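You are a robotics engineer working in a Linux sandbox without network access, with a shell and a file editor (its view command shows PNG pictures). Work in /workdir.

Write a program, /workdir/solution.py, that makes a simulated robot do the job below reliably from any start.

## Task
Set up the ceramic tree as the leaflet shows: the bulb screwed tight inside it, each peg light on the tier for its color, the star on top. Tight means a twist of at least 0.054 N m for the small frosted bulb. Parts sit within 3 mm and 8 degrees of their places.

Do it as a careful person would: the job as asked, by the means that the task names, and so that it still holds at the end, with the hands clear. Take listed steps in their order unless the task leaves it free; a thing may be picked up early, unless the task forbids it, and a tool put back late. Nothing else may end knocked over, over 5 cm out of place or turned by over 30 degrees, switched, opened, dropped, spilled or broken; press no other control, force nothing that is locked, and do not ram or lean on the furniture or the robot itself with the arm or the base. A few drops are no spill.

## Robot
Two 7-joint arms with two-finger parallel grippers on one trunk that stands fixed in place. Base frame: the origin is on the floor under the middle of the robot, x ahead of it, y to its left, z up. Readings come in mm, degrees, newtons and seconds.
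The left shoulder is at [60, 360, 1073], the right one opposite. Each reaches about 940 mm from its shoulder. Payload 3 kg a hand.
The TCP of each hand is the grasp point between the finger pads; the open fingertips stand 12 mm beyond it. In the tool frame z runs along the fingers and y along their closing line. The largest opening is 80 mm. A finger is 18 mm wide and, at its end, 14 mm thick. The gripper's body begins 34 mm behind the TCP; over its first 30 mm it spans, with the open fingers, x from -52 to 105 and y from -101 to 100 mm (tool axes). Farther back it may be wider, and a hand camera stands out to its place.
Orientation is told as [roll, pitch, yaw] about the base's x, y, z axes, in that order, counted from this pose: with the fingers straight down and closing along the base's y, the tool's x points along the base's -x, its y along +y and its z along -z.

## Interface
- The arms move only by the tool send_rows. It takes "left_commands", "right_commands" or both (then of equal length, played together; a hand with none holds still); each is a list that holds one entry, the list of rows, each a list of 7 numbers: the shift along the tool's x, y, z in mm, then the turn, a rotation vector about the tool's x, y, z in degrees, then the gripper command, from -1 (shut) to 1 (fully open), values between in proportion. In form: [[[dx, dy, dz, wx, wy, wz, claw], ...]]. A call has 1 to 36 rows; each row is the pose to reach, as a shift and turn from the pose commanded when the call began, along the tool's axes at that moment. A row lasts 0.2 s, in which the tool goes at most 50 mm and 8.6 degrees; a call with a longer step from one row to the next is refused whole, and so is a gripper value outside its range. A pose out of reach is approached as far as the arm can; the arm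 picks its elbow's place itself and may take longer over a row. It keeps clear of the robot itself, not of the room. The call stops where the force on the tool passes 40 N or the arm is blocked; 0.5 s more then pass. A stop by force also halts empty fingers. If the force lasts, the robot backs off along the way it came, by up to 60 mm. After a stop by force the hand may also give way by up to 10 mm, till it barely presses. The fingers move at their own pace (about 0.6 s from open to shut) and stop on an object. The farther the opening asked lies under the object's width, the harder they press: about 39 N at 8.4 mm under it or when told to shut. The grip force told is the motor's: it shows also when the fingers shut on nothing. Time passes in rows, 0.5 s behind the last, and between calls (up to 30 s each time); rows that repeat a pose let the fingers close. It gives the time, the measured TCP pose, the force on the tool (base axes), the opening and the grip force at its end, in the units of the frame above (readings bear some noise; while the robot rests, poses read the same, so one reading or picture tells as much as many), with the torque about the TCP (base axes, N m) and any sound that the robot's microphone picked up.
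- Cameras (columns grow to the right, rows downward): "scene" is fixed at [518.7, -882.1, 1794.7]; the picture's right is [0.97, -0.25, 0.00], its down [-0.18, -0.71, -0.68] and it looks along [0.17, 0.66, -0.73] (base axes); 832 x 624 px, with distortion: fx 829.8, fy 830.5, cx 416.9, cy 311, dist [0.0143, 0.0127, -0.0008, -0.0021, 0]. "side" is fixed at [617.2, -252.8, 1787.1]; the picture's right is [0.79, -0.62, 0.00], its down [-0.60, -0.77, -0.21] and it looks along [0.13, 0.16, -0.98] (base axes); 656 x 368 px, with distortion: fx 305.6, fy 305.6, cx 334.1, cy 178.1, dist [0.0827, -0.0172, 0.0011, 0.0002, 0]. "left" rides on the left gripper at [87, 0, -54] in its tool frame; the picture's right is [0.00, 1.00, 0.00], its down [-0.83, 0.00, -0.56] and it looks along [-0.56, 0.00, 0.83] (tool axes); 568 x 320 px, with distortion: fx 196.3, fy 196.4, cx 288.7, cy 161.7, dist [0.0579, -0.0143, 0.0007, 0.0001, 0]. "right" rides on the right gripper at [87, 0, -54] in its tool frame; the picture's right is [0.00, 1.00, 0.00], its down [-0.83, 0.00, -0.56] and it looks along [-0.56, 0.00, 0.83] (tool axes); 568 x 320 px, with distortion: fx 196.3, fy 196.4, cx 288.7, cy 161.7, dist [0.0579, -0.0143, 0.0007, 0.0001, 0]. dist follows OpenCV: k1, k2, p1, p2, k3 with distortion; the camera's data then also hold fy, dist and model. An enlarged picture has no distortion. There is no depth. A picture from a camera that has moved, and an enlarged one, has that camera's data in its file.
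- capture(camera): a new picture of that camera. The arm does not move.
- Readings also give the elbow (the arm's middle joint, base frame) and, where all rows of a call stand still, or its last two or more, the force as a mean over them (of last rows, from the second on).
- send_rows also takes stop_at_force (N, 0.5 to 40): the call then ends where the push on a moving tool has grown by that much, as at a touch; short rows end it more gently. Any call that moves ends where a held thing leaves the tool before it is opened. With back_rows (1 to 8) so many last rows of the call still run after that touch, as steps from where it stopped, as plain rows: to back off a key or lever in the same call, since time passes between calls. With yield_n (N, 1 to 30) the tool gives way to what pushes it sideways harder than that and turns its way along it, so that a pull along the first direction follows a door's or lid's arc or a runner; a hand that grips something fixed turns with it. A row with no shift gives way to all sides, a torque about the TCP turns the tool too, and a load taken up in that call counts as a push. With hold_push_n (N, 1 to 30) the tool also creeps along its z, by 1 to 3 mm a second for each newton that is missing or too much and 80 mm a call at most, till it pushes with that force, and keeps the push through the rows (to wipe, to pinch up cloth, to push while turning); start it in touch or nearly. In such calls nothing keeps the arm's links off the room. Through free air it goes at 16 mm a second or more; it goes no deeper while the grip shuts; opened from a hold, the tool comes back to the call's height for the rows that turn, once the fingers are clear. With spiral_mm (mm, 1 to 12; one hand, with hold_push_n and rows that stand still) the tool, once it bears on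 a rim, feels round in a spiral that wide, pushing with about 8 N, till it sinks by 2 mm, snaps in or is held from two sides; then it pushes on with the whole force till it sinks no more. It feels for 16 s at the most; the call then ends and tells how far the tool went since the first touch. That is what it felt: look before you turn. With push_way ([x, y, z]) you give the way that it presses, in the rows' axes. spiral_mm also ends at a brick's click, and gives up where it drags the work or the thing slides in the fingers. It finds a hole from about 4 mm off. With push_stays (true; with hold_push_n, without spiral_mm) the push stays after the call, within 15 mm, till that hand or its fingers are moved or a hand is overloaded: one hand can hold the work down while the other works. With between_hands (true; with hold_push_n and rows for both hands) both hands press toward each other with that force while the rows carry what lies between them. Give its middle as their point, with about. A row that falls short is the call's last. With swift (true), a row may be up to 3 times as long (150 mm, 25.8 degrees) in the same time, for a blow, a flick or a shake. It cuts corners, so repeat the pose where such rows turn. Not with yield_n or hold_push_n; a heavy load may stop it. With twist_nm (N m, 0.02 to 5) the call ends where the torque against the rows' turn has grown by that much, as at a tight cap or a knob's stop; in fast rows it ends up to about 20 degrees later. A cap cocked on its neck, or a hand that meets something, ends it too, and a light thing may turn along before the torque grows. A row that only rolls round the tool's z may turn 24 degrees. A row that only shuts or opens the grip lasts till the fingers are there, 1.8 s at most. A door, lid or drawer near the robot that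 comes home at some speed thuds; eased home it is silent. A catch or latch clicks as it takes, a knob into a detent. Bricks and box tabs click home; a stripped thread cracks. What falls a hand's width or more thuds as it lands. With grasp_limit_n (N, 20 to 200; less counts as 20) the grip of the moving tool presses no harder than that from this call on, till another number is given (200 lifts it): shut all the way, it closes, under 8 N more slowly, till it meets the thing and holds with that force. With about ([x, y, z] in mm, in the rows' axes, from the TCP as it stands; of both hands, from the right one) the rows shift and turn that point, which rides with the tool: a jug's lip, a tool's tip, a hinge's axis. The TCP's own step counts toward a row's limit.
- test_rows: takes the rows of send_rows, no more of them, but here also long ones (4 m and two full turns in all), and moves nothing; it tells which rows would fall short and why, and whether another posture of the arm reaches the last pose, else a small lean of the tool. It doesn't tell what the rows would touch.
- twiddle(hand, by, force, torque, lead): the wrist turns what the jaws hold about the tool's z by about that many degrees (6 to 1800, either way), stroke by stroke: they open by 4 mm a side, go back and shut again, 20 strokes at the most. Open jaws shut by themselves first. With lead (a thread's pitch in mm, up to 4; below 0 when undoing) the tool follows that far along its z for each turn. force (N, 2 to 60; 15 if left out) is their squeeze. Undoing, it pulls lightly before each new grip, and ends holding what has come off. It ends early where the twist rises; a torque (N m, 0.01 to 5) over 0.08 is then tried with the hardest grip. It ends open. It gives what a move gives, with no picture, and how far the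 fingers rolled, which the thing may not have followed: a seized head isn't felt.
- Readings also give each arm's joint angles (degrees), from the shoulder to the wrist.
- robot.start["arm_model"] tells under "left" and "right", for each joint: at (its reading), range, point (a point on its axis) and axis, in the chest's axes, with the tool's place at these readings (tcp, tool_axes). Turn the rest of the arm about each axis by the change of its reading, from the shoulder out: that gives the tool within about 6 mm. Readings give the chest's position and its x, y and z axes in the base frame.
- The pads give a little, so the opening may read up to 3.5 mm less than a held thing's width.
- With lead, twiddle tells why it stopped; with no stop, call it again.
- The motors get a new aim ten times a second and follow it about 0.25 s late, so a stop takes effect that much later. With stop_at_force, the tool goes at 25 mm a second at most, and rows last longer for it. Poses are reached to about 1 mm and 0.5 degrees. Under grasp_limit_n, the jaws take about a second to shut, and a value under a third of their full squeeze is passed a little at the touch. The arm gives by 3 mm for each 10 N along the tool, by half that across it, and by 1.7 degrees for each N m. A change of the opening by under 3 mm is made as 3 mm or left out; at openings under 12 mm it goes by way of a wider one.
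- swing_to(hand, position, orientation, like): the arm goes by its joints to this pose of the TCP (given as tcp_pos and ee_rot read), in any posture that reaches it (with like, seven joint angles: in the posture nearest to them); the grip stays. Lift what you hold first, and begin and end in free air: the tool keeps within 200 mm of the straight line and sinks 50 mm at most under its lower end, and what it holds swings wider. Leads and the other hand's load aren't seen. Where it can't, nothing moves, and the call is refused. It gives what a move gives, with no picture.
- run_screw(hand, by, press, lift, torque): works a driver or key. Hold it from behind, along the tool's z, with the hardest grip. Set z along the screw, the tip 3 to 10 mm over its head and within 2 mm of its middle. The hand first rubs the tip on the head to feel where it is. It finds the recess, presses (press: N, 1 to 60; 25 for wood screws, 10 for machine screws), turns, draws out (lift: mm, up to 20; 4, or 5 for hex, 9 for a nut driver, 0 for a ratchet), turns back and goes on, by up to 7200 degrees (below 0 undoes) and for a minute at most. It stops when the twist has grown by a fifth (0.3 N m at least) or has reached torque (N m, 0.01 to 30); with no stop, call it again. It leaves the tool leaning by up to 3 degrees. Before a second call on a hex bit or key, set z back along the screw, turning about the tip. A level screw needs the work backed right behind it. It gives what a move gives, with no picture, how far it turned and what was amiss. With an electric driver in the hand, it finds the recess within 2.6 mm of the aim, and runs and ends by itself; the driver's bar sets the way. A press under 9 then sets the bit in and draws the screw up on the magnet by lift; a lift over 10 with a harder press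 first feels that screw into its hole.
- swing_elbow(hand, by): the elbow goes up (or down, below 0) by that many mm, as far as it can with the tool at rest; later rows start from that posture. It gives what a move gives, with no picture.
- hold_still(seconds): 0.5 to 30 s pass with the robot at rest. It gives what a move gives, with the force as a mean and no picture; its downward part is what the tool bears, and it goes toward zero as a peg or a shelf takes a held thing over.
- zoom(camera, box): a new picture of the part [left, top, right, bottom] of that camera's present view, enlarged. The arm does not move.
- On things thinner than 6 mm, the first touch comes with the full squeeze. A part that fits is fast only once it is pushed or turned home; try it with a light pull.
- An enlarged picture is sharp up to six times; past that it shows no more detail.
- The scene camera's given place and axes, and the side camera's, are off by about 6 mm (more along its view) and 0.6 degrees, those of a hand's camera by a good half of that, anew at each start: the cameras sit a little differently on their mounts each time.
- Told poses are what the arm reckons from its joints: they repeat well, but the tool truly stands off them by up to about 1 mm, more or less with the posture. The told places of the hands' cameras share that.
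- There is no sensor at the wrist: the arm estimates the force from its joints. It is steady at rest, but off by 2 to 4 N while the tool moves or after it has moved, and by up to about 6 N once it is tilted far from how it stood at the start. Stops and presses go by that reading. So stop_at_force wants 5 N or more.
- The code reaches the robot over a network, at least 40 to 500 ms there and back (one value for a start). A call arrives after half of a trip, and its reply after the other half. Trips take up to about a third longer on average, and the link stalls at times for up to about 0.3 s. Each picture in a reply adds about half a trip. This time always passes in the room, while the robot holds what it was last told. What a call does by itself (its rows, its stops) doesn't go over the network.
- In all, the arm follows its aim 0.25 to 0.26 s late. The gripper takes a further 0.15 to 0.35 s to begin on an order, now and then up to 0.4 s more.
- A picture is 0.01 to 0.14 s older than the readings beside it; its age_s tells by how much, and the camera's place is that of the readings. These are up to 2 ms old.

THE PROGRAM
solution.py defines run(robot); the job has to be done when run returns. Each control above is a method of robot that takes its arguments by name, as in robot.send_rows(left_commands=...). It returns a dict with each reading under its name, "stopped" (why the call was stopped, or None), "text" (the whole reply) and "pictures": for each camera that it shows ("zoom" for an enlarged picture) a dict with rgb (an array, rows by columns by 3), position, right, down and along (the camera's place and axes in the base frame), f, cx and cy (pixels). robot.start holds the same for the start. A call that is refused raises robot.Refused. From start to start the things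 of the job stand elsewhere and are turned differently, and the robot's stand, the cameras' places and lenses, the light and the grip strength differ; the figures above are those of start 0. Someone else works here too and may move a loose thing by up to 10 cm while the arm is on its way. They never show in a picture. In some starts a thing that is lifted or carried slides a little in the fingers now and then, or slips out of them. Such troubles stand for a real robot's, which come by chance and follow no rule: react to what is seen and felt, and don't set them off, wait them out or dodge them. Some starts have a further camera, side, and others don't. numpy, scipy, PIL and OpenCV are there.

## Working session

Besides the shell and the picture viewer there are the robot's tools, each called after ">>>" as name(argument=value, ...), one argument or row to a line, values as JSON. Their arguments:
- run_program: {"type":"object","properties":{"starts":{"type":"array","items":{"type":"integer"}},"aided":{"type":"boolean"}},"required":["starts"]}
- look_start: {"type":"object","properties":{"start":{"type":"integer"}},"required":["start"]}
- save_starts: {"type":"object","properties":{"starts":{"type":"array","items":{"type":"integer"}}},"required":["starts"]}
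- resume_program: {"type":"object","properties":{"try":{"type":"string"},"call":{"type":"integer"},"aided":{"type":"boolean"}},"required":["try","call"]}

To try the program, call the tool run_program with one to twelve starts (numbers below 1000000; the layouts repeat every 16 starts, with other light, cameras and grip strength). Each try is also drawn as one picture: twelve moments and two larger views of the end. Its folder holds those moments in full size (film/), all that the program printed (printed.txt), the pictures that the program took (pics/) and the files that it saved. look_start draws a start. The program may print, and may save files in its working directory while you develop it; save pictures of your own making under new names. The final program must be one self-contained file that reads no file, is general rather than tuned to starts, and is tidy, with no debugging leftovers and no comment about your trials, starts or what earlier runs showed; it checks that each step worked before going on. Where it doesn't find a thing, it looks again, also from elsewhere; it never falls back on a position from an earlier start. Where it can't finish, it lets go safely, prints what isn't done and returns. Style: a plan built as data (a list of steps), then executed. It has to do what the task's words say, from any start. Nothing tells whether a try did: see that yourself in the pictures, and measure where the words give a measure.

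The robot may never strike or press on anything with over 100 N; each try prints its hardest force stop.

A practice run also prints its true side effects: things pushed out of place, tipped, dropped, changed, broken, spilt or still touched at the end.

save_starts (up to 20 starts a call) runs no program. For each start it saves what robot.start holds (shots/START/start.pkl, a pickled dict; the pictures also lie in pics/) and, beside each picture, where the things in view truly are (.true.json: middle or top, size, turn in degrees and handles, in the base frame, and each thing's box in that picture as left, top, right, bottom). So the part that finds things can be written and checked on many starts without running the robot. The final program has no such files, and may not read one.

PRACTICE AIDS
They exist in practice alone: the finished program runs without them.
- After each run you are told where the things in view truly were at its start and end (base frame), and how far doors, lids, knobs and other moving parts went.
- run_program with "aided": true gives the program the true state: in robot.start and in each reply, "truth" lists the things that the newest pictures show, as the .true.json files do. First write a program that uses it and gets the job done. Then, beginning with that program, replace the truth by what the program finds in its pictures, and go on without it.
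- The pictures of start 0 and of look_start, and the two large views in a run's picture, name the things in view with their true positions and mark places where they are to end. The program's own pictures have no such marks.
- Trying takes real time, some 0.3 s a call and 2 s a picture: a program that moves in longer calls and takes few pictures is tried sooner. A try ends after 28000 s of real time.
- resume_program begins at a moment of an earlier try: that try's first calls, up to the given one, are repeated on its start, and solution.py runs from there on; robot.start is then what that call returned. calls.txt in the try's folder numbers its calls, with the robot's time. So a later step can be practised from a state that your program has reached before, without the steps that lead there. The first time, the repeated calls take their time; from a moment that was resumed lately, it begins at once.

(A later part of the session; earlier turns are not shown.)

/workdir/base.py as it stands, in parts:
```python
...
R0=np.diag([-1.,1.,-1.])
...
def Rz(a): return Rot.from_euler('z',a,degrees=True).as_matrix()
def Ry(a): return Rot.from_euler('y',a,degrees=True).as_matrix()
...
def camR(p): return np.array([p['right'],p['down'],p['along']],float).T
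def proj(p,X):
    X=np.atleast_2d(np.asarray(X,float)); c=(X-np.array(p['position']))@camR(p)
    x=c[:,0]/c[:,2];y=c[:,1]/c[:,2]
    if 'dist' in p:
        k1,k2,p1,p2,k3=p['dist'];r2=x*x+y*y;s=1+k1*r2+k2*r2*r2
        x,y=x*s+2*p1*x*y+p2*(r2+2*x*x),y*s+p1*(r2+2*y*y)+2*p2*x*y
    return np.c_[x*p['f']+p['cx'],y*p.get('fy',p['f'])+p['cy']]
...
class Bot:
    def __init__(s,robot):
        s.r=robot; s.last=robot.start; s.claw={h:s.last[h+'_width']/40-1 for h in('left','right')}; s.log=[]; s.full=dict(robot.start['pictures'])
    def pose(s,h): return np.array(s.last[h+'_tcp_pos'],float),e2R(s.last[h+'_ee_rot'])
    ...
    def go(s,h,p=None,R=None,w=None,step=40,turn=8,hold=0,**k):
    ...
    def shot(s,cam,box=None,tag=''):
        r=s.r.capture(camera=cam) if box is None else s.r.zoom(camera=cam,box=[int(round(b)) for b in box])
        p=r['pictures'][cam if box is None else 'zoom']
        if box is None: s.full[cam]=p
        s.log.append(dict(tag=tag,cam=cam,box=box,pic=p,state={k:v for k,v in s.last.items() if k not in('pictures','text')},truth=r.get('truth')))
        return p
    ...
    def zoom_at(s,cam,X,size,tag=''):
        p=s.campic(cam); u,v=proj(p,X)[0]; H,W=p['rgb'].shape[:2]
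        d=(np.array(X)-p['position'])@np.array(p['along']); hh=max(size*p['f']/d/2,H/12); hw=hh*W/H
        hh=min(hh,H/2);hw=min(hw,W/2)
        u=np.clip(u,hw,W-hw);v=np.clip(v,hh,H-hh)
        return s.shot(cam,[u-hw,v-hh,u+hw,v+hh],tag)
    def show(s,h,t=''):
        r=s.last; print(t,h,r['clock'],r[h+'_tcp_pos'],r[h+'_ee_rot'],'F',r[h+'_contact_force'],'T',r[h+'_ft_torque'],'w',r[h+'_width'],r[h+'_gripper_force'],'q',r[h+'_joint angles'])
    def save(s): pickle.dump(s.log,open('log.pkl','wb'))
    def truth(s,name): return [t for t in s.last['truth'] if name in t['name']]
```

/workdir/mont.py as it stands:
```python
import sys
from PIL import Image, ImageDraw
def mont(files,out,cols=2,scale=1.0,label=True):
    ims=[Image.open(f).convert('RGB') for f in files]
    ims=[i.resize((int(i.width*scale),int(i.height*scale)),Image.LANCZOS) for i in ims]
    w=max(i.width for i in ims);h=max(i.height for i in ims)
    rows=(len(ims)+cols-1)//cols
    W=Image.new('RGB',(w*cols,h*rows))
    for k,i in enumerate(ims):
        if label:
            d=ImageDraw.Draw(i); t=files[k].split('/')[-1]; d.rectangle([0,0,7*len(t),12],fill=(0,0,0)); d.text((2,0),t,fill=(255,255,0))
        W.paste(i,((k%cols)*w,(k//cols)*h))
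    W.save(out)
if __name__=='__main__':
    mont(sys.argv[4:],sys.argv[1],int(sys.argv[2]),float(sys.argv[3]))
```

View /workdir/tmp/m.png

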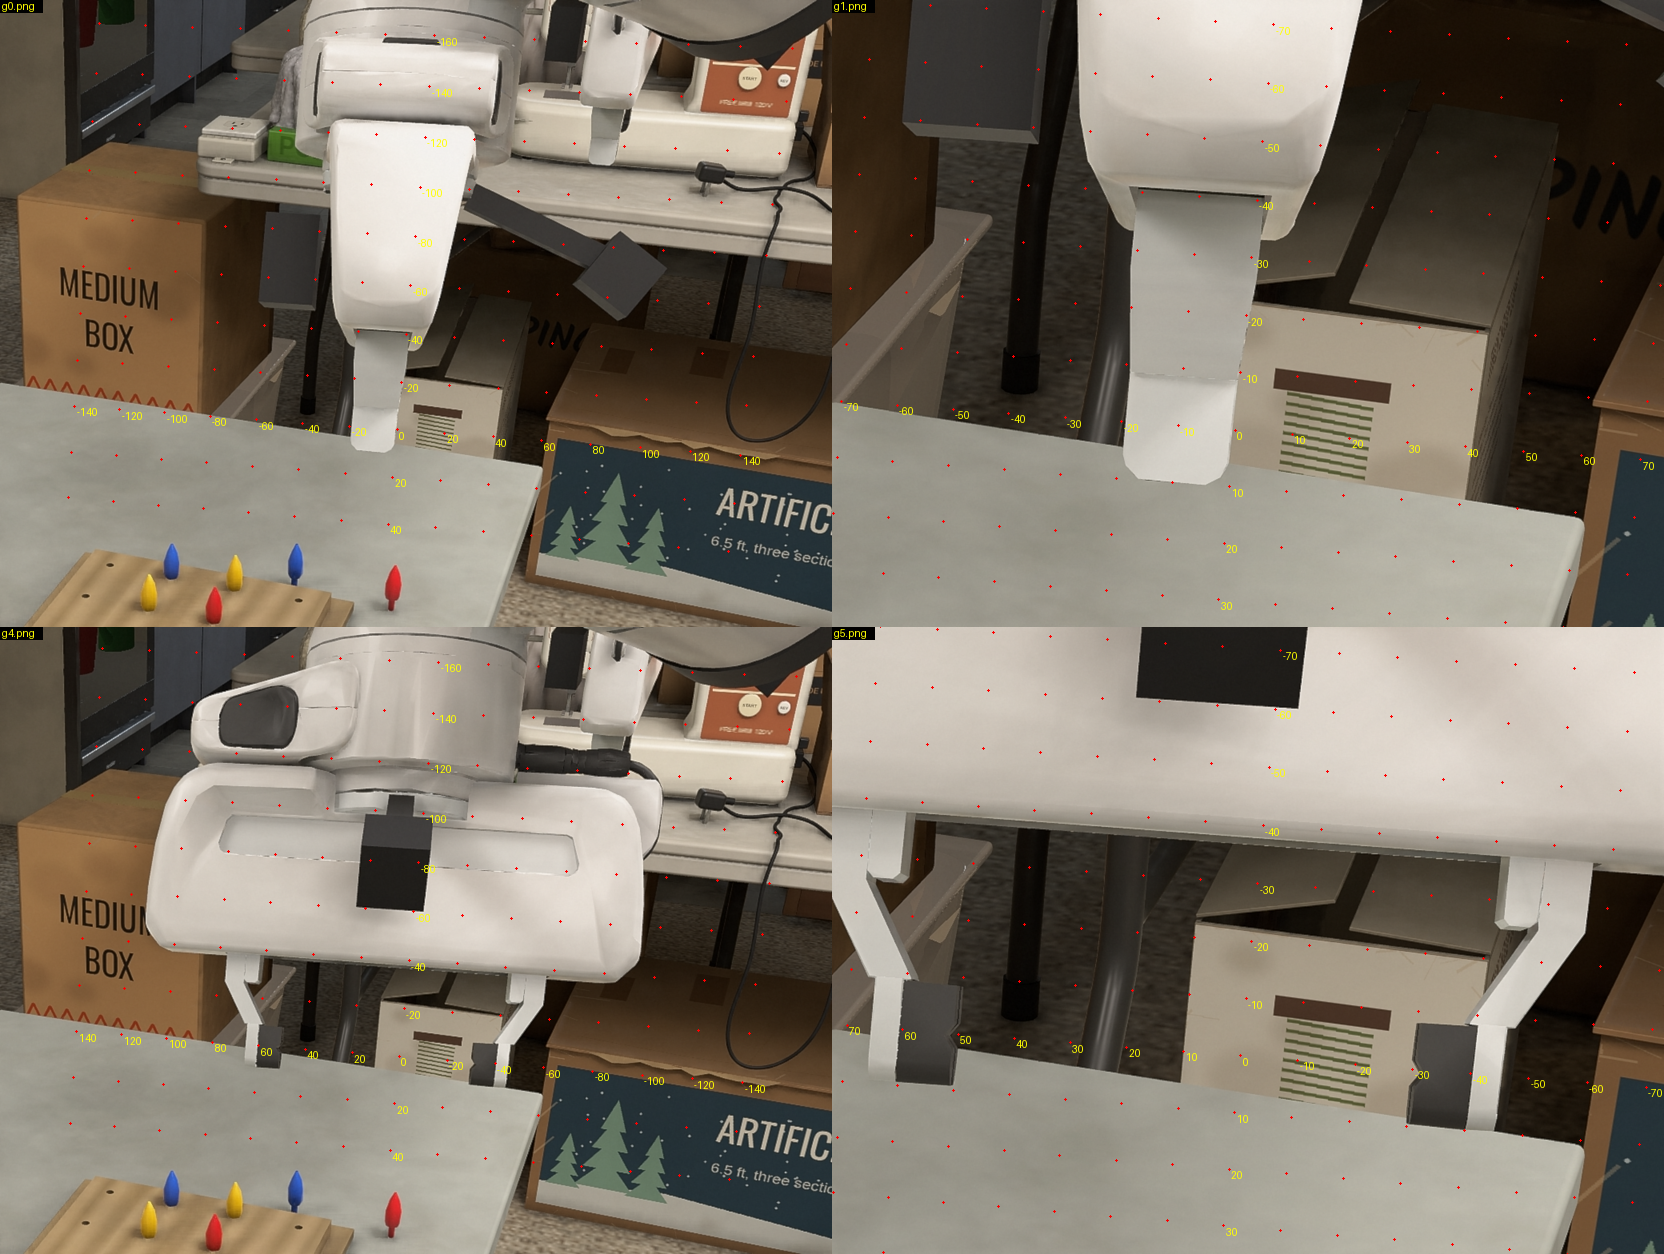

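```bash
cd /workdir; cat > g2.py <<'EOF'
from base import *
from PIL import Image, ImageDraw
L=pickle.load(open('runs/004_start5/log.pkl','rb'))
outs=[]
for i,e in enumerate(L):
    if e['tag'].startswith('t'):
        Image.fromarray(e['pic']['rgb']).save(f'tmp/t{i}.png');outs.append(f'tmp/t{i}.png')
from mont import mont
mont(outs[:12],'tmp/m.png',3);mont(outs[12:],'tmp/m2.png',3)
EOF
python3 g2.py
```

```text
(no output)
```

View /workdir/tmp/m.png

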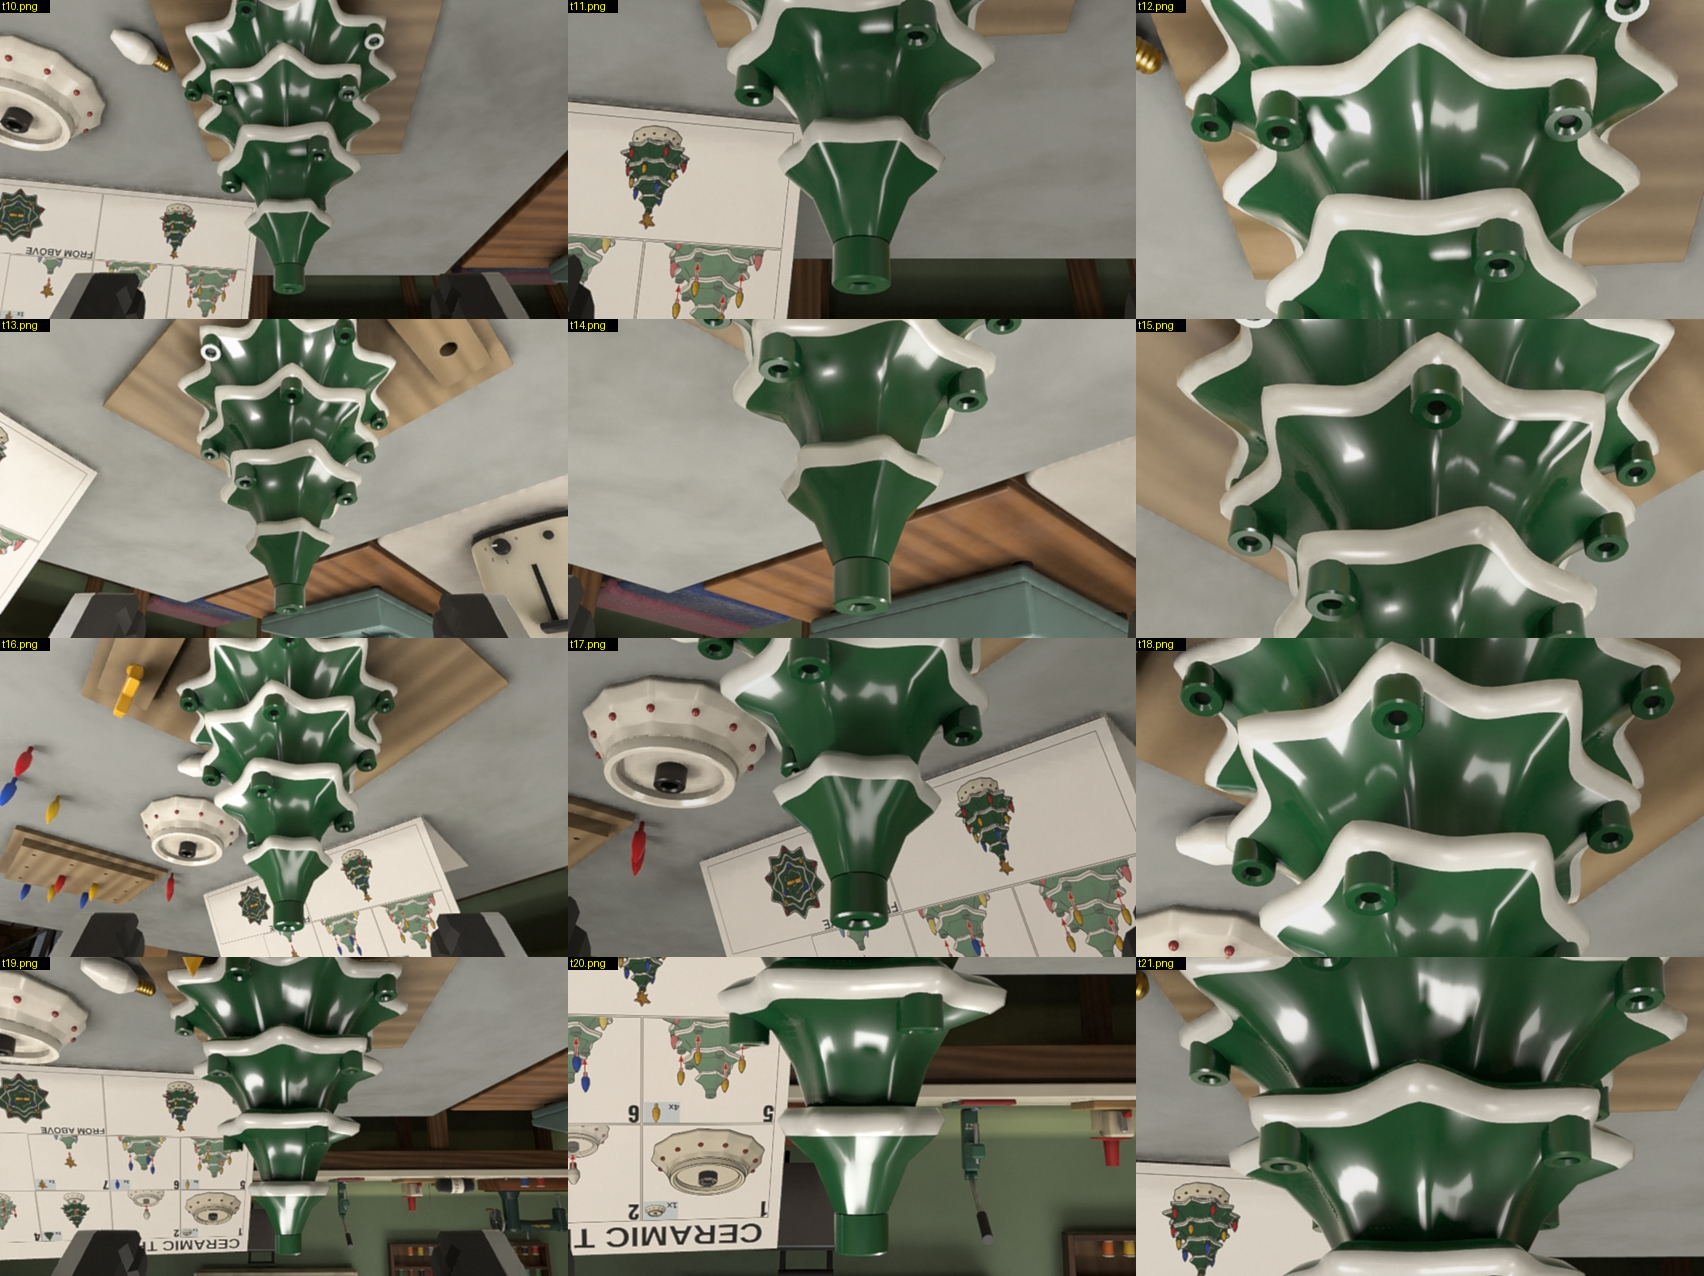

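View /workdir/tmp/m2.png

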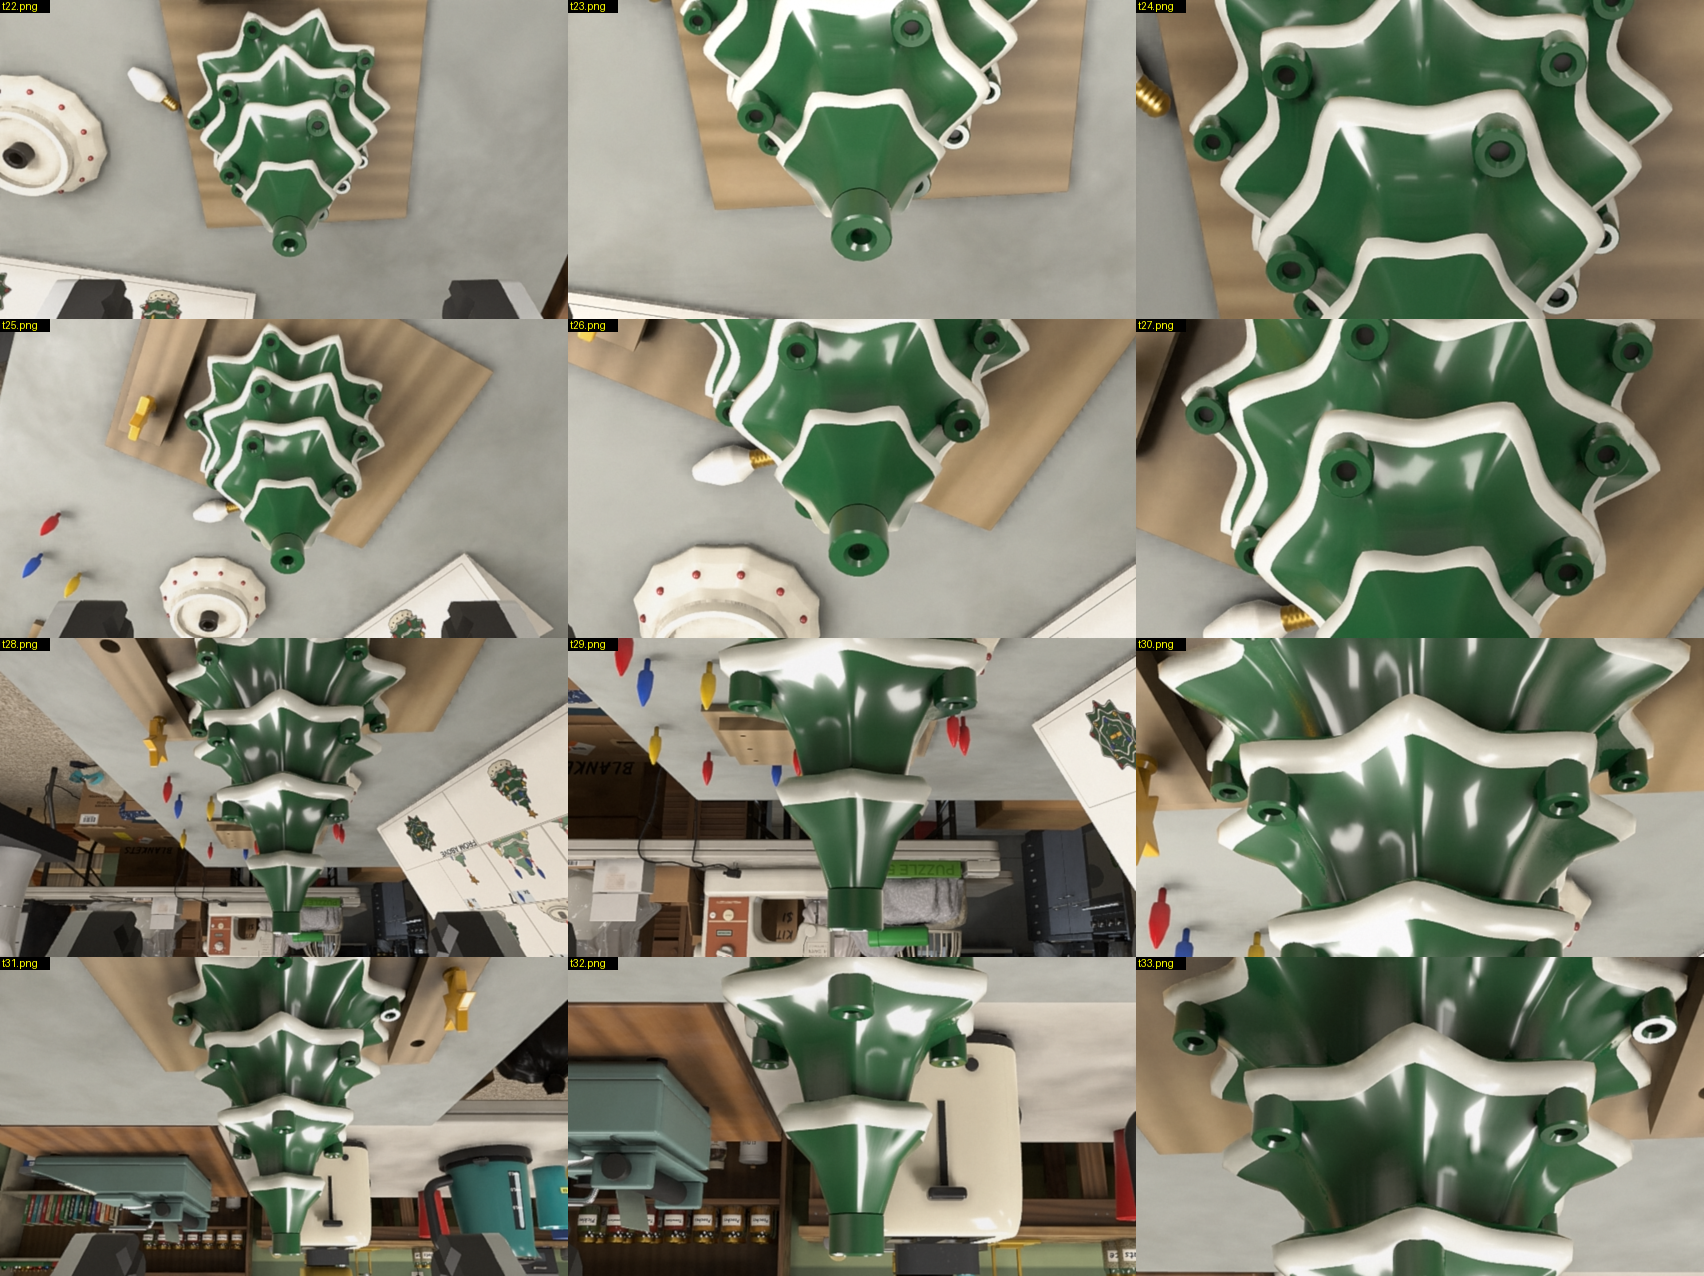

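```bash
cd /workdir; cat > g3.py <<'EOF'
from base import *
from scipy.optimize import least_squares
L=pickle.load(open('runs/004_start5/log.pkl','rb'))
obs={10:{0:[(193,94),(374,42)],1:[(223,95),(348,93)],2:[(319,155),(230,186)],3:[(289,288)]},
11:{2:[(916,35),(753,95)],3:[(861,286)]},12:{0:[(1210,126),(1627,7)],1:[(1280,132),(1568,122)],2:[(1499,263)]},
13:{0:[(210,352),(345,335),(379,423)],1:[(291,395),(210,455),(365,457)],2:[(244,482),(346,499)],3:[(289,608)]},
14:{2:[(779,370),(967,400)],3:[(862,606)]},15:{0:[(1636,470)],1:[(1436,408),(1250,541),(1606,547)],2:[(1331,603)]},
16:{0:[(189,704),(387,704)],1:[(273,712),(210,778),(367,765)],2:[(261,790),(345,826)],3:[(288,924)]},
17:{2:[(808,668),(962,732)],3:[(857,918)]},18:{0:[(1201,696),(1651,700)],1:[(1398,718),(1253,870),(1611,836)],2:[(1369,897)]},
22:{0:[(251,29),(365,61),(196,121)],1:[(229,92),(344,88),(230,175)],2:[(317,126)],3:[(289,243)]},23:{2:[(911,27),(755,116)],3:[(861,237)]},
24:{0:[(1212,142)],1:[(1286,76),(1562,62),(1291,269)],2:[(1499,150)]},25:{0:[(270,341),(372,395),(193,422)],1:[(260,389),(361,439)],2:[(253,445),(345,487)],3:[(287,560)]},
26:{2:[(797,350),(961,425)],3:[(858,552)]},27:{0:[(1206,414),(1632,351)],1:[(1364,335),(1606,453)],2:[(1346,471),(1568,572)]},
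33:{0:[(1194,1042),(1654,1028)],1:[(1276,1137),(1565,1130)]},30:{0:[(1229,790),(1628,776)],1:[(1271,810),(1564,803)]}}
def cor(p,c):
    q=dict(p);R=camR(p);q['position']=np.array(p['position'])+R@c[:3];R=R@Rot.from_rotvec(c[3:],degrees=True).as_matrix()
    q['right'],q['down'],q['along']=R.T;return q
N=[5,4,3,1]
def holes(x,t):
    if t==3: return np.array([[x[0],x[1],x[11]]])
    r,z,a=x[2+3*t:5+3*t];a=np.radians(a+np.arange(N[t])*360/N[t]);return np.c_[x[0]+r*np.cos(a),x[1]+r*np.sin(a),np.full(N[t],z)]
def res(x):
    o=[]
    for i,d in obs.items():
        p=cor(L[i]['pic'],x[12:18])
        for t,pts in d.items():
            H=holes(x,t);uv=proj(p,H);dep=(H-p['position'])@p['along']
            for u in pts:
                u=np.array([u[0]%568,u[1]%319]);k=np.argmin(np.linalg.norm(uv-u,axis=1));o+=list((uv[k]-u)*dep[k]/p['f'])
    return np.array(o)
if __name__=='__main__':
    best=None;rng=np.random.default_rng(0)
    for it in range(25):
        x=np.r_[781,361,75,800,rng.uniform(0,72),60,845,rng.uniform(0,90),40,890,rng.uniform(0,120),956,np.zeros(6)]
        s=least_squares(res,x,loss='soft_l1',max_nfev=30)
        if best is None or s.cost<best.cost: best=s
    np.set_printoptions(precision=2,suppress=True);print(best.x,np.std(best.fun),np.abs(best.fun).max());np.save('tmp/fit.npy',best.x)
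EOF
time python3 g3.py
```

```text
[780.67 361.25  58.43 815.55  57.18  43.63 848.86  47.71  29.68 881.68
  32.97 933.5   -1.09  -3.71  67.75  -1.33   0.07  -0.16] 1.1197260708097379 7.545125677876911
real	0m20.541s
user	0m20.651s
sys	0m0.048s
```

```bash
cd /workdir; cat > g4.py <<'EOF'
from g3 import *
np.set_printoptions(precision=2,suppress=True)
x=np.r_[781,361,77,800,57.18,57.5,845,47.7,39,888,33,956,np.zeros(6)]
s=least_squares(lambda x:np.r_[res(x),x[12:15]/3,x[15:]/.4,(x[11]-956)/.5],x,loss='soft_l1',f_scale=0.3)
print(s.x,np.std(s.fun));np.save('tmp/fit.npy',s.x)
r=res(s.x).reshape(-1,2);k=0
for i,d in obs.items():
    print(i,end=': ')
    for t,pts in d.items():
        for u in pts: print(t,r[k],end=' ');k+=1
    print()
EOF
time python3 g4.py
```

```text
[780.69 361.86  77.88 797.3   57.14  57.77 843.14  47.9   39.02 887.16
  33.07 955.96  -0.72   1.14   0.52  -0.15  -0.06  -0.14] 1.4928198553701015
10: 0 [-0.14  0.41] 0 [ 0.18 -1.51] 1 [0.33 1.42] 1 [ 0.3  -0.18] 2 [-0.28 -0.16] 2 [0.75 0.58] 3 [ 0.11 -0.14] 
11: 2 [-0.01 -0.03] 2 [ 0.1  -0.13] 3 [ 0.08 -1.08] 
12: 0 [ 0.28 -0.19] 0 [ 0.12 -2.12] 1 [ 0.34 -0.14] 1 [ 0.04 -0.17] 2 [0.09 0.2 ] 
13: 0 [ 0.13 -0.72] 0 [-0.29  0.53] 0 [-0.21  0.36] 1 [0.26 0.48] 1 [-0.45 -1.15] 1 [ 0.29 -0.22] 2 [ 0.47 -0.26] 2 [ 0.05 -0.21] 3 [-0.25  0.22] 
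14: 2 [-0.14 -0.84] 2 [-0.14 -0.28] 3 [-0.68 -1.01] 
15: 0 [-0.19  0.09] 1 [ 0.02 -0.25] 1 [-0.26 -0.76] 1 [-0.35 -0.31] 2 [-0.35 -0.09] 
16: 0 [-0.8  -0.19] 0 [-1.63  0.66] 1 [0.44 0.14] 1 [0.44 0.8 ] 1 [-0.54 -0.43] 2 [0.24 0.47] 2 [-0.68  0.07] 3 [0.02 0.99] 
17: 2 [0.01 0.15] 2 [-0.09  0.83] 3 [0.18 0.5 ] 
18: 0 [-0.49  0.44] 0 [0.05 0.02] 1 [-0.44 -0.31] 1 [-0.52  0.06] 1 [-0.78  0.18] 2 [-0.24 -0.  ] 
22: 0 [0.52 0.17] 0 [ 0.09 -0.48] 0 [0.49 0.36] 1 [-0.87  0.83] 1 [0.06 0.14] 1 [ 7.55 11.59] 2 [ 0.41 -0.36] 3 [0.13 0.27] 
23: 2 [0.24 0.1 ] 2 [0.18 0.05] 3 [ 0.08 -0.06] 
24: 0 [ 0.   -0.33] 1 [ 0.04 -0.59] 1 [0.18 0.06] 1 [ 7.69 11.4 ] 2 [0.21 0.18] 
25: 0 [-0.12  0.12] 0 [ 0.1  -0.01] 0 [ 0.21 -0.13] 1 [ 0.31 -0.48] 1 [ 0.32 -0.24] 2 [-0.51  0.21] 2 [0.43 0.71] 3 [0.02 0.13] 
26: 2 [-0.22 -0.19] 2 [-0.02 -0.15] 3 [-0.04 -0.06] 
27: 0 [-0.87 -0.09] 0 [-0.51 -0.5 ] 1 [-0.03 -0.33] 1 [-0.31  0.29] 2 [-0.46 -0.22] 2 [-0.19  0.01] 
33: 0 [ 0.18 -0.88] 0 [-0.29 -0.17] 1 [-0.11 -0.18] 1 [-1.01  0.36] 
30: 0 [-0.07  0.49] 0 [0.65 1.47] 1 [0.24 0.44] 1 [0.07 0.37] 
real	0m0.969s
user	0m1.110s
sys	0m0.052s
```

```bash
cd /workdir; cat > g5.py <<'EOF'
from g3 import *
from PIL import Image, ImageDraw
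x=np.load('tmp/fit.npy');outs=[]
for i in [20,21,29,30,19,28]:
    p=cor(L[i]['pic'],x[12:]);S=1.5
    im=Image.fromarray(p['rgb']).resize((int(568*S),int(319*S)),Image.LANCZOS);d=ImageDraw.Draw(im)
    rt=np.array(p['right'])
    for r in range(-100,101,10):
        for z in range(0,201,10):
            u,v=(proj(p,np.array([x[0],x[1],759+z])+rt*r)[0]+.5)*S-.5
            d.ellipse([u-1,v-1,u+1,v+1],fill=(255,0,0))
            if r==0: d.text((u+2,v-5),str(z),fill=(255,255,0))
            elif z in(50,100,150) and i not in(19,28): d.text((u+2,v-5),str(r),fill=(0,255,255))
    im.save(f'tmp/g{i}.png');outs.append(f'tmp/g{i}.png')
from mont import mont
mont(outs,'tmp/m.png')
EOF
python3 g5.py
```

```text
(no output)
```

View /workdir/tmp/m.png

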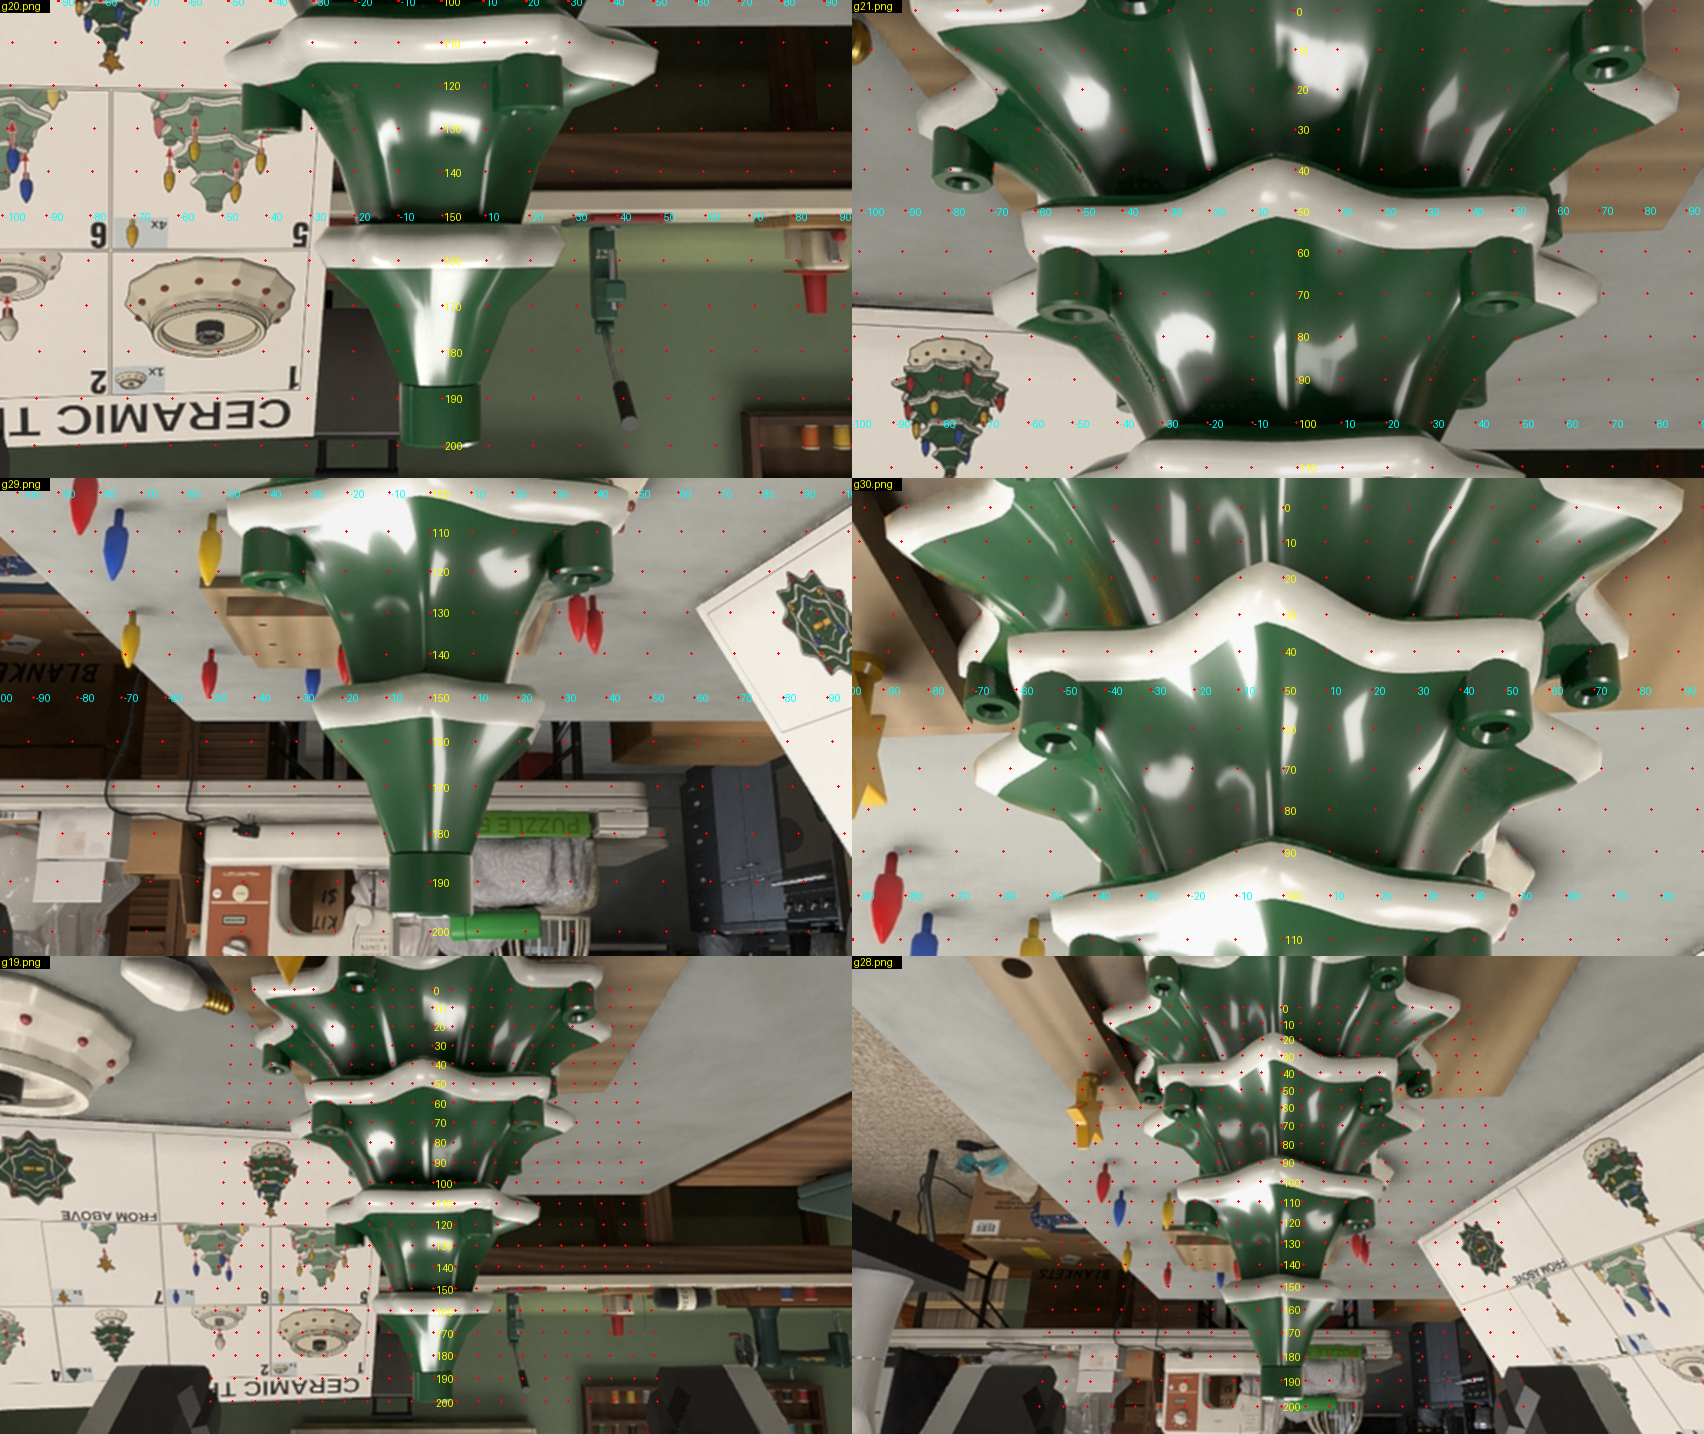

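```bash
cd /workdir; cat > p2.py <<'EOF'
def TR(az,th): return Rz(az)@Ry(-th)@R0
def run(robot):
    b=Bot(robot)
    def view(h,X,az,el,dist,size,tag,low=None):
        al=np.array([np.cos(np.radians(az))*np.cos(np.radians(el)),np.sin(np.radians(az))*np.cos(np.radians(el)),-np.sin(np.radians(el))])
        R=TR(az,90-el-34.25); p=np.array(X)-al*dist-R@[87,0,-54]
        p0,_=b.pose(h); z=max(p0[2],p[2],900)
        b.go(h,[p0[0],p0[1],z]); b.go(h,[p[0],p[1],z],R); b.go(h,p,R); b.show(h,tag)
        b.zoom_at(h,X,size,tag)
    try:
        C=lambda n:np.array(b.truth(n)[0]['centre'])
        bulb,stand,star=C('bulb'),C('stand'),C('star')
        b.go('right',[520,-380,1080]); b.go('left',[520,200,1080])
        view('left',bulb,-40,75,200,60,'bulb'); view('left',bulb,0,60,200,60,'bulb')
        view('left',stand,-20,60,220,120,'stand');view('left',stand,-20,15,260,100,'stand');b.zoom_at('left',stand+[0,0,15],50,'stand')
        b.go('left',[560,200,950])
        view('left',star,0,20,160,65,'star'); view('left',star,-30,50,180,65,'star')
        b.go('left',[520,300,1080],R0)
        pg=np.array([679,-16,769.])
        view('right',pg,30,10,180,45,'peg'); view('right',pg,30,40,160,45,'peg')
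        b.go('right',[560,-100,950]); b.go('right',[620,-450,900],TR(0,0))
        for w in (80,40,12):
            b.go('right',w=w,hold=5); b.show('right','fing')
            b.shot('right',None,f'f{w}')
            for s in ([-1,1] if w>20 else [0]):
                t,R=b.pose('right'); b.zoom_at('right',t+R@[0,s*w/2,0],30,f'f{w}')
        b.go('right',[600,-200,1050],TR(0,0),w=80); b.go('right',[720,-60,1000],TR(10,20)); b.shot('right',None,'leaf')
        b.zoom_at('right',[1010,-20,800],110,'leaf')
        b.go('right',[600,-130,1050],TR(-90,0)); b.go('left',[600,150,1000],TR(-90,45))
        t,R=b.pose('right'); b.zoom_at('left',t+R@[0,0,-50],200,'hand')
        b.go('right',[600,-130,1050],TR(0,0));t,R=b.pose('right'); b.zoom_at('left',t+R@[20,0,-50],160,'hand')
    finally: b.save()
EOF
cat base.py p2.py > solution.py
cat > ik.py <<'EOF'
from base import *
s=pickle.load(open('shots/0/start.pkl','rb'))
m=s['arm_model']['left'];P=np.array(m['point'])
print([np.linalg.norm(P[3]-P[1]),np.linalg.norm(P[5]-P[3]),np.linalg.norm(np.array(m['tcp'])[:2]-P[5][:2]),P[5][2]-m['tcp'][2]])
EOF
python3 ik.py
```

```text
[np.float64(326.6001071647099), np.float64(392.7414034705279), np.float64(88.05231399571507), np.float64(207.0)]
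```

>>> run_program(
  starts=[7],
  aided=true,
)

```text
start 7: the program crashed; ended at 0 s after 1 calls; force stops 0; side effects: none; picture: runs/005_start7/film.png
truly, at the start (base frame, mm): white tree stand middle [862.0, 97.0, 774.0], turned -39.0 degrees; green ceramic tree middle [782.0, 361.0, 857.0], turned -46.0 degrees; red peg light middle [590.0, 137.0, 769.0], turned -94.0 degrees; red peg light middle [627.0, -213.0, 769.0], turned -98.0 degrees; red peg light middle [679.0, -16.0, 769.0], turned 18.0 degrees; red peg light middle [725.0, -120.0, 780.0], turned 180.0 degrees; red peg light middle [793.0, -253.0, 769.0], turned -158.0 degrees; yellow peg light middle [618.0, -159.0, 769.0], turned 0.0 degrees; yellow peg light middle [775.0, -120.0, 780.0], turned 180.0 degrees; yellow peg light middle [632.0, 145.0, 769.0], turned 14.0 degrees; yellow peg light middle [725.0, -170.0, 780.0], turned -180.0 degrees; blue peg light middle [584.0, -203.0, 769.0], turned 71.0 degrees; blue peg light middle [562.0, 107.0, 769.0], turned 24.0 degrees; blue peg light middle [775.0, -170.0, 780.0], turned -180.0 degrees; gold tree star middle [627.0, 320.0, 791.0], turned -99.0 degrees; small frosted bulb middle [707.0, 73.0, 761.0], turned 98.0 degrees
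truly, at the end (base frame, mm): white tree stand middle [862.0, 97.0, 774.0], turned -39.0 degrees; green ceramic tree middle [782.0, 361.0, 857.0], turned -46.0 degrees; red peg light middle [590.0, 137.0, 769.0], turned -94.0 degrees; red peg light middle [627.0, -213.0, 769.0], turned -98.0 degrees; red peg light middle [679.0, -16.0, 769.0], turned 18.0 degrees; red peg light middle [725.0, -120.0, 780.0], turned 180.0 degrees; red peg light middle [793.0, -253.0, 769.0], turned -158.0 degrees; yellow peg light middle [618.0, -159.0, 769.0], turned 0.0 degrees; yellow peg light middle [775.0, -120.0, 780.0], turned 180.0 degrees; yellow peg light middle [632.0, 145.0, 769.0], turned 14.0 degrees; yellow peg light middle [725.0, -170.0, 780.0], turned -180.0 degrees; blue peg light middle [584.0, -203.0, 769.0], turned 71.0 degrees; blue peg light middle [562.0, 107.0, 769.0], turned 24.0 degrees; blue peg light middle [775.0, -170.0, 780.0], turned -180.0 degrees; gold tree star middle [627.0, 320.0, 791.0], turned -99.0 degrees; small frosted bulb middle [707.0, 73.0, 761.0], turned 98.0 degrees
Traceback (most recent call last):
  File "solution.py", line 80, in run
    b.go('right',[520,-380,1080]); b.go('left',[520,200,1080])
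    ~~~~^^^^^^^^^^^^^^^^^^^^^^^^^
  File "solution.py", line 40, in go
    r=s.keep(s.r.send_rows(**{h+'_commands':[[[float(x) for x in q] for q in rows]]},**k))
             ~~~~~~~~~~~~~^^^^^^^^^^^^^^^^^^^^^^^^^^^^^^^^^^^^^^^^^^^^^^^^^^^^^^^^^^^^^^^
Refused: 1.0025 is not a number from -1 to 1
```

```bash
cd /workdir; sed -i "s|s.claw={h:s.last\[h+'_width'\]/40-1 for|s.claw={h:min(1,s.last[h+'_width']/40-1) for|" base.py; cat base.py p2.py > solution.py
```

```text
(no output)
```

>>> run_program(
  starts=[7],
  aided=true,
)

```text
start 7: the program ran to its end; ended at 69 s after 59 calls; force stops 0; side effects: none; picture: runs/006_start7/film.png
truly, at the start (base frame, mm): white tree stand middle [862.0, 97.0, 774.0], turned -39.0 degrees; green ceramic tree middle [782.0, 361.0, 857.0], turned -46.0 degrees; red peg light middle [590.0, 137.0, 769.0], turned -94.0 degrees; red peg light middle [627.0, -213.0, 769.0], turned -98.0 degrees; red peg light middle [679.0, -16.0, 769.0], turned 18.0 degrees; red peg light middle [725.0, -120.0, 780.0], turned 180.0 degrees; red peg light middle [793.0, -253.0, 769.0], turned -158.0 degrees; yellow peg light middle [618.0, -159.0, 769.0], turned 0.0 degrees; yellow peg light middle [775.0, -120.0, 780.0], turned 180.0 degrees; yellow peg light middle [632.0, 145.0, 769.0], turned 14.0 degrees; yellow peg light middle [725.0, -170.0, 780.0], turned -180.0 degrees; blue peg light middle [584.0, -203.0, 769.0], turned 71.0 degrees; blue peg light middle [562.0, 107.0, 769.0], turned 24.0 degrees; blue peg light middle [775.0, -170.0, 780.0], turned -180.0 degrees; gold tree star middle [627.0, 320.0, 791.0], turned -99.0 degrees; small frosted bulb middle [707.0, 73.0, 761.0], turned 98.0 degrees
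truly, at the end (base frame, mm): white tree stand middle [862.0, 97.0, 774.0], turned -39.0 degrees; green ceramic tree middle [782.0, 361.0, 857.0], turned -46.0 degrees; red peg light middle [590.0, 137.0, 769.0], turned -94.0 degrees; red peg light middle [627.0, -213.0, 769.0], turned -98.0 degrees; red peg light middle [679.0, -16.0, 769.0], turned 18.0 degrees; red peg light middle [725.0, -120.0, 780.0], turned 180.0 degrees; red peg light middle [793.0, -253.0, 769.0], turned -158.0 degrees; yellow peg light middle [618.0, -159.0, 769.0], turned 0.0 degrees; yellow peg light middle [775.0, -120.0, 780.0], turned 180.0 degrees; yellow peg light middle [632.0, 145.0, 769.0], turned 14.0 degrees; yellow peg light middle [725.0, -170.0, 780.0], turned -180.0 degrees; blue peg light middle [584.0, -203.0, 769.0], turned 71.0 degrees; blue peg light middle [562.0, 107.0, 769.0], turned 24.0 degrees; blue peg light middle [775.0, -170.0, 780.0], turned -180.0 degrees; gold tree star middle [627.0, 320.0, 791.0], turned -99.0 degrees; small frosted bulb middle [707.0, 73.0, 761.0], turned 98.0 degrees
bulb left 8.5 [716.4, 65.2, 874.2] [0.2, 19.4, -39.6] F [0.1, -1.4, 0.0] T [0.18, -0.08, -0.12] w 80.1 0.0 q [23.0, 60.1, 5.1, 51.0, -9.0, 87.9, -11.6]
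bulb left 12.2 [689.7, 72.9, 873.5] [0.1, 4.4, -0.3] F [1.8, -0.4, -0.4] T [0.1, 0.09, -0.05] w 80.1 0.1 q [22.6, 40.3, 1.9, 88.3, 0.5, 55.5, 23.6]
stand left 16.0 [807.4, 101.1, 903.9] [-0.1, 4.1, -16.2] F [0.4, -0.8, 0.2] T [0.05, -0.13, 0.07] w 80.1 0.1 q [18.3, 71.3, 2.7, 27.9, -2.3, 84.9, 3.3]
stand left 20.3 [721.2, 148.6, 856.5] [0.1, -40.7, -20.2] F [0.1, -0.7, -0.5] T [0.17, -0.26, 0.05] w 80.1 0.0 q [13.7, 37.9, 3.9, 117.8, -1.1, -16.3, -3.2]
star left 26.4 [578.1, 319.8, 852.4] [0.3, -35.6, -0.3] F [1.3, 1.1, -0.1] T [0.05, -0.06, -0.01] w 80.1 0.0 q [3.7, 21.4, 5.0, 150.1, 14.0, -27.6, -7.0]
star left 30.2 [607.2, 331.4, 884.5] [-0.1, -5.8, -29.6] F [-0.8, -0.7, -0.5] T [0.19, -0.21, 0.05] w 80.1 0.0 q [-9.7, 15.3, 12.0, 131.5, -0.7, 28.5, -27.2]
peg right 39.3 [611.3, -54.8, 824.0] [0.1, -45.9, 29.9] F [0.5, 2.1, -0.3] T [0.0, 0.01, -0.06] w 80.1 0.0 q [74.2, 43.9, -41.6, 114.5, 144.5, 19.4, -118.4]
peg right 43.2 [658.3, -27.3, 843.7] [0.2, -16.2, 29.8] F [-0.5, 0.2, -0.3] T [-0.02, -0.09, -0.03] w 80.1 0.0 q [64.4, 43.9, -36.7, 105.1, 49.9, 29.2, -32.8]
fing right 49.4 [621.1, -451.7, 900.6] [-0.3, 0.2, 0.2] F [0.6, 1.2, 0.8] T [-0.03, 0.05, 0.06] w 80.1 0.2 q [47.2, 31.9, -58.4, 121.0, 37.1, 47.6, -34.1]
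fing right 52.0 [621.1, -451.7, 900.5] [-0.3, 0.2, 0.2] F [0.6, 1.2, 0.9] T [-0.03, 0.06, 0.07] w 40.0 0.1 q [47.2, 31.9, -58.4, 121.0, 37.1, 47.6, -34.1]
fing right 54.6 [621.1, -451.7, 900.5] [-0.3, 0.2, 0.2] F [0.6, 1.2, 0.8] T [-0.04, 0.06, 0.09] w 12.1 0.0 q [47.2, 31.9, -58.4, 121.0, 37.1, 47.6, -34.1]
```

```bash
cd /workdir; cat > dump.py <<'EOF'
import sys,pickle,glob
from PIL import Image
from mont import mont
run=glob.glob(f'runs/{sys.argv[1]}_*')[0]
L=pickle.load(open(run+'/log.pkl','rb'))
sel=eval(sys.argv[2]) if len(sys.argv)>2 else range(len(L))
outs=[]
for i in sel:
    e=L[i];f=f"tmp/{i}_{e['tag']}.png";im=Image.fromarray(e['pic']['rgb'])
    if im.width>568: im=im.resize((int(im.width*320/im.height),320),Image.LANCZOS)
    im.save(f);outs.append(f)
mont(outs,'tmp/m.png',int(sys.argv[3]) if len(sys.argv)>3 else 3,float(sys.argv[4]) if len(sys.argv)>4 else 1)
print(len(L),[e['tag'] for e in L])
EOF
python3 dump.py 006
```

```text
21 ['bulb', 'bulb', 'stand', 'stand', 'stand', 'star', 'star', 'peg', 'peg', 'f80', 'f80', 'f80', 'f40', 'f40', 'f40', 'f12', 'f12', 'leaf', 'leaf', 'hand', 'hand']
```

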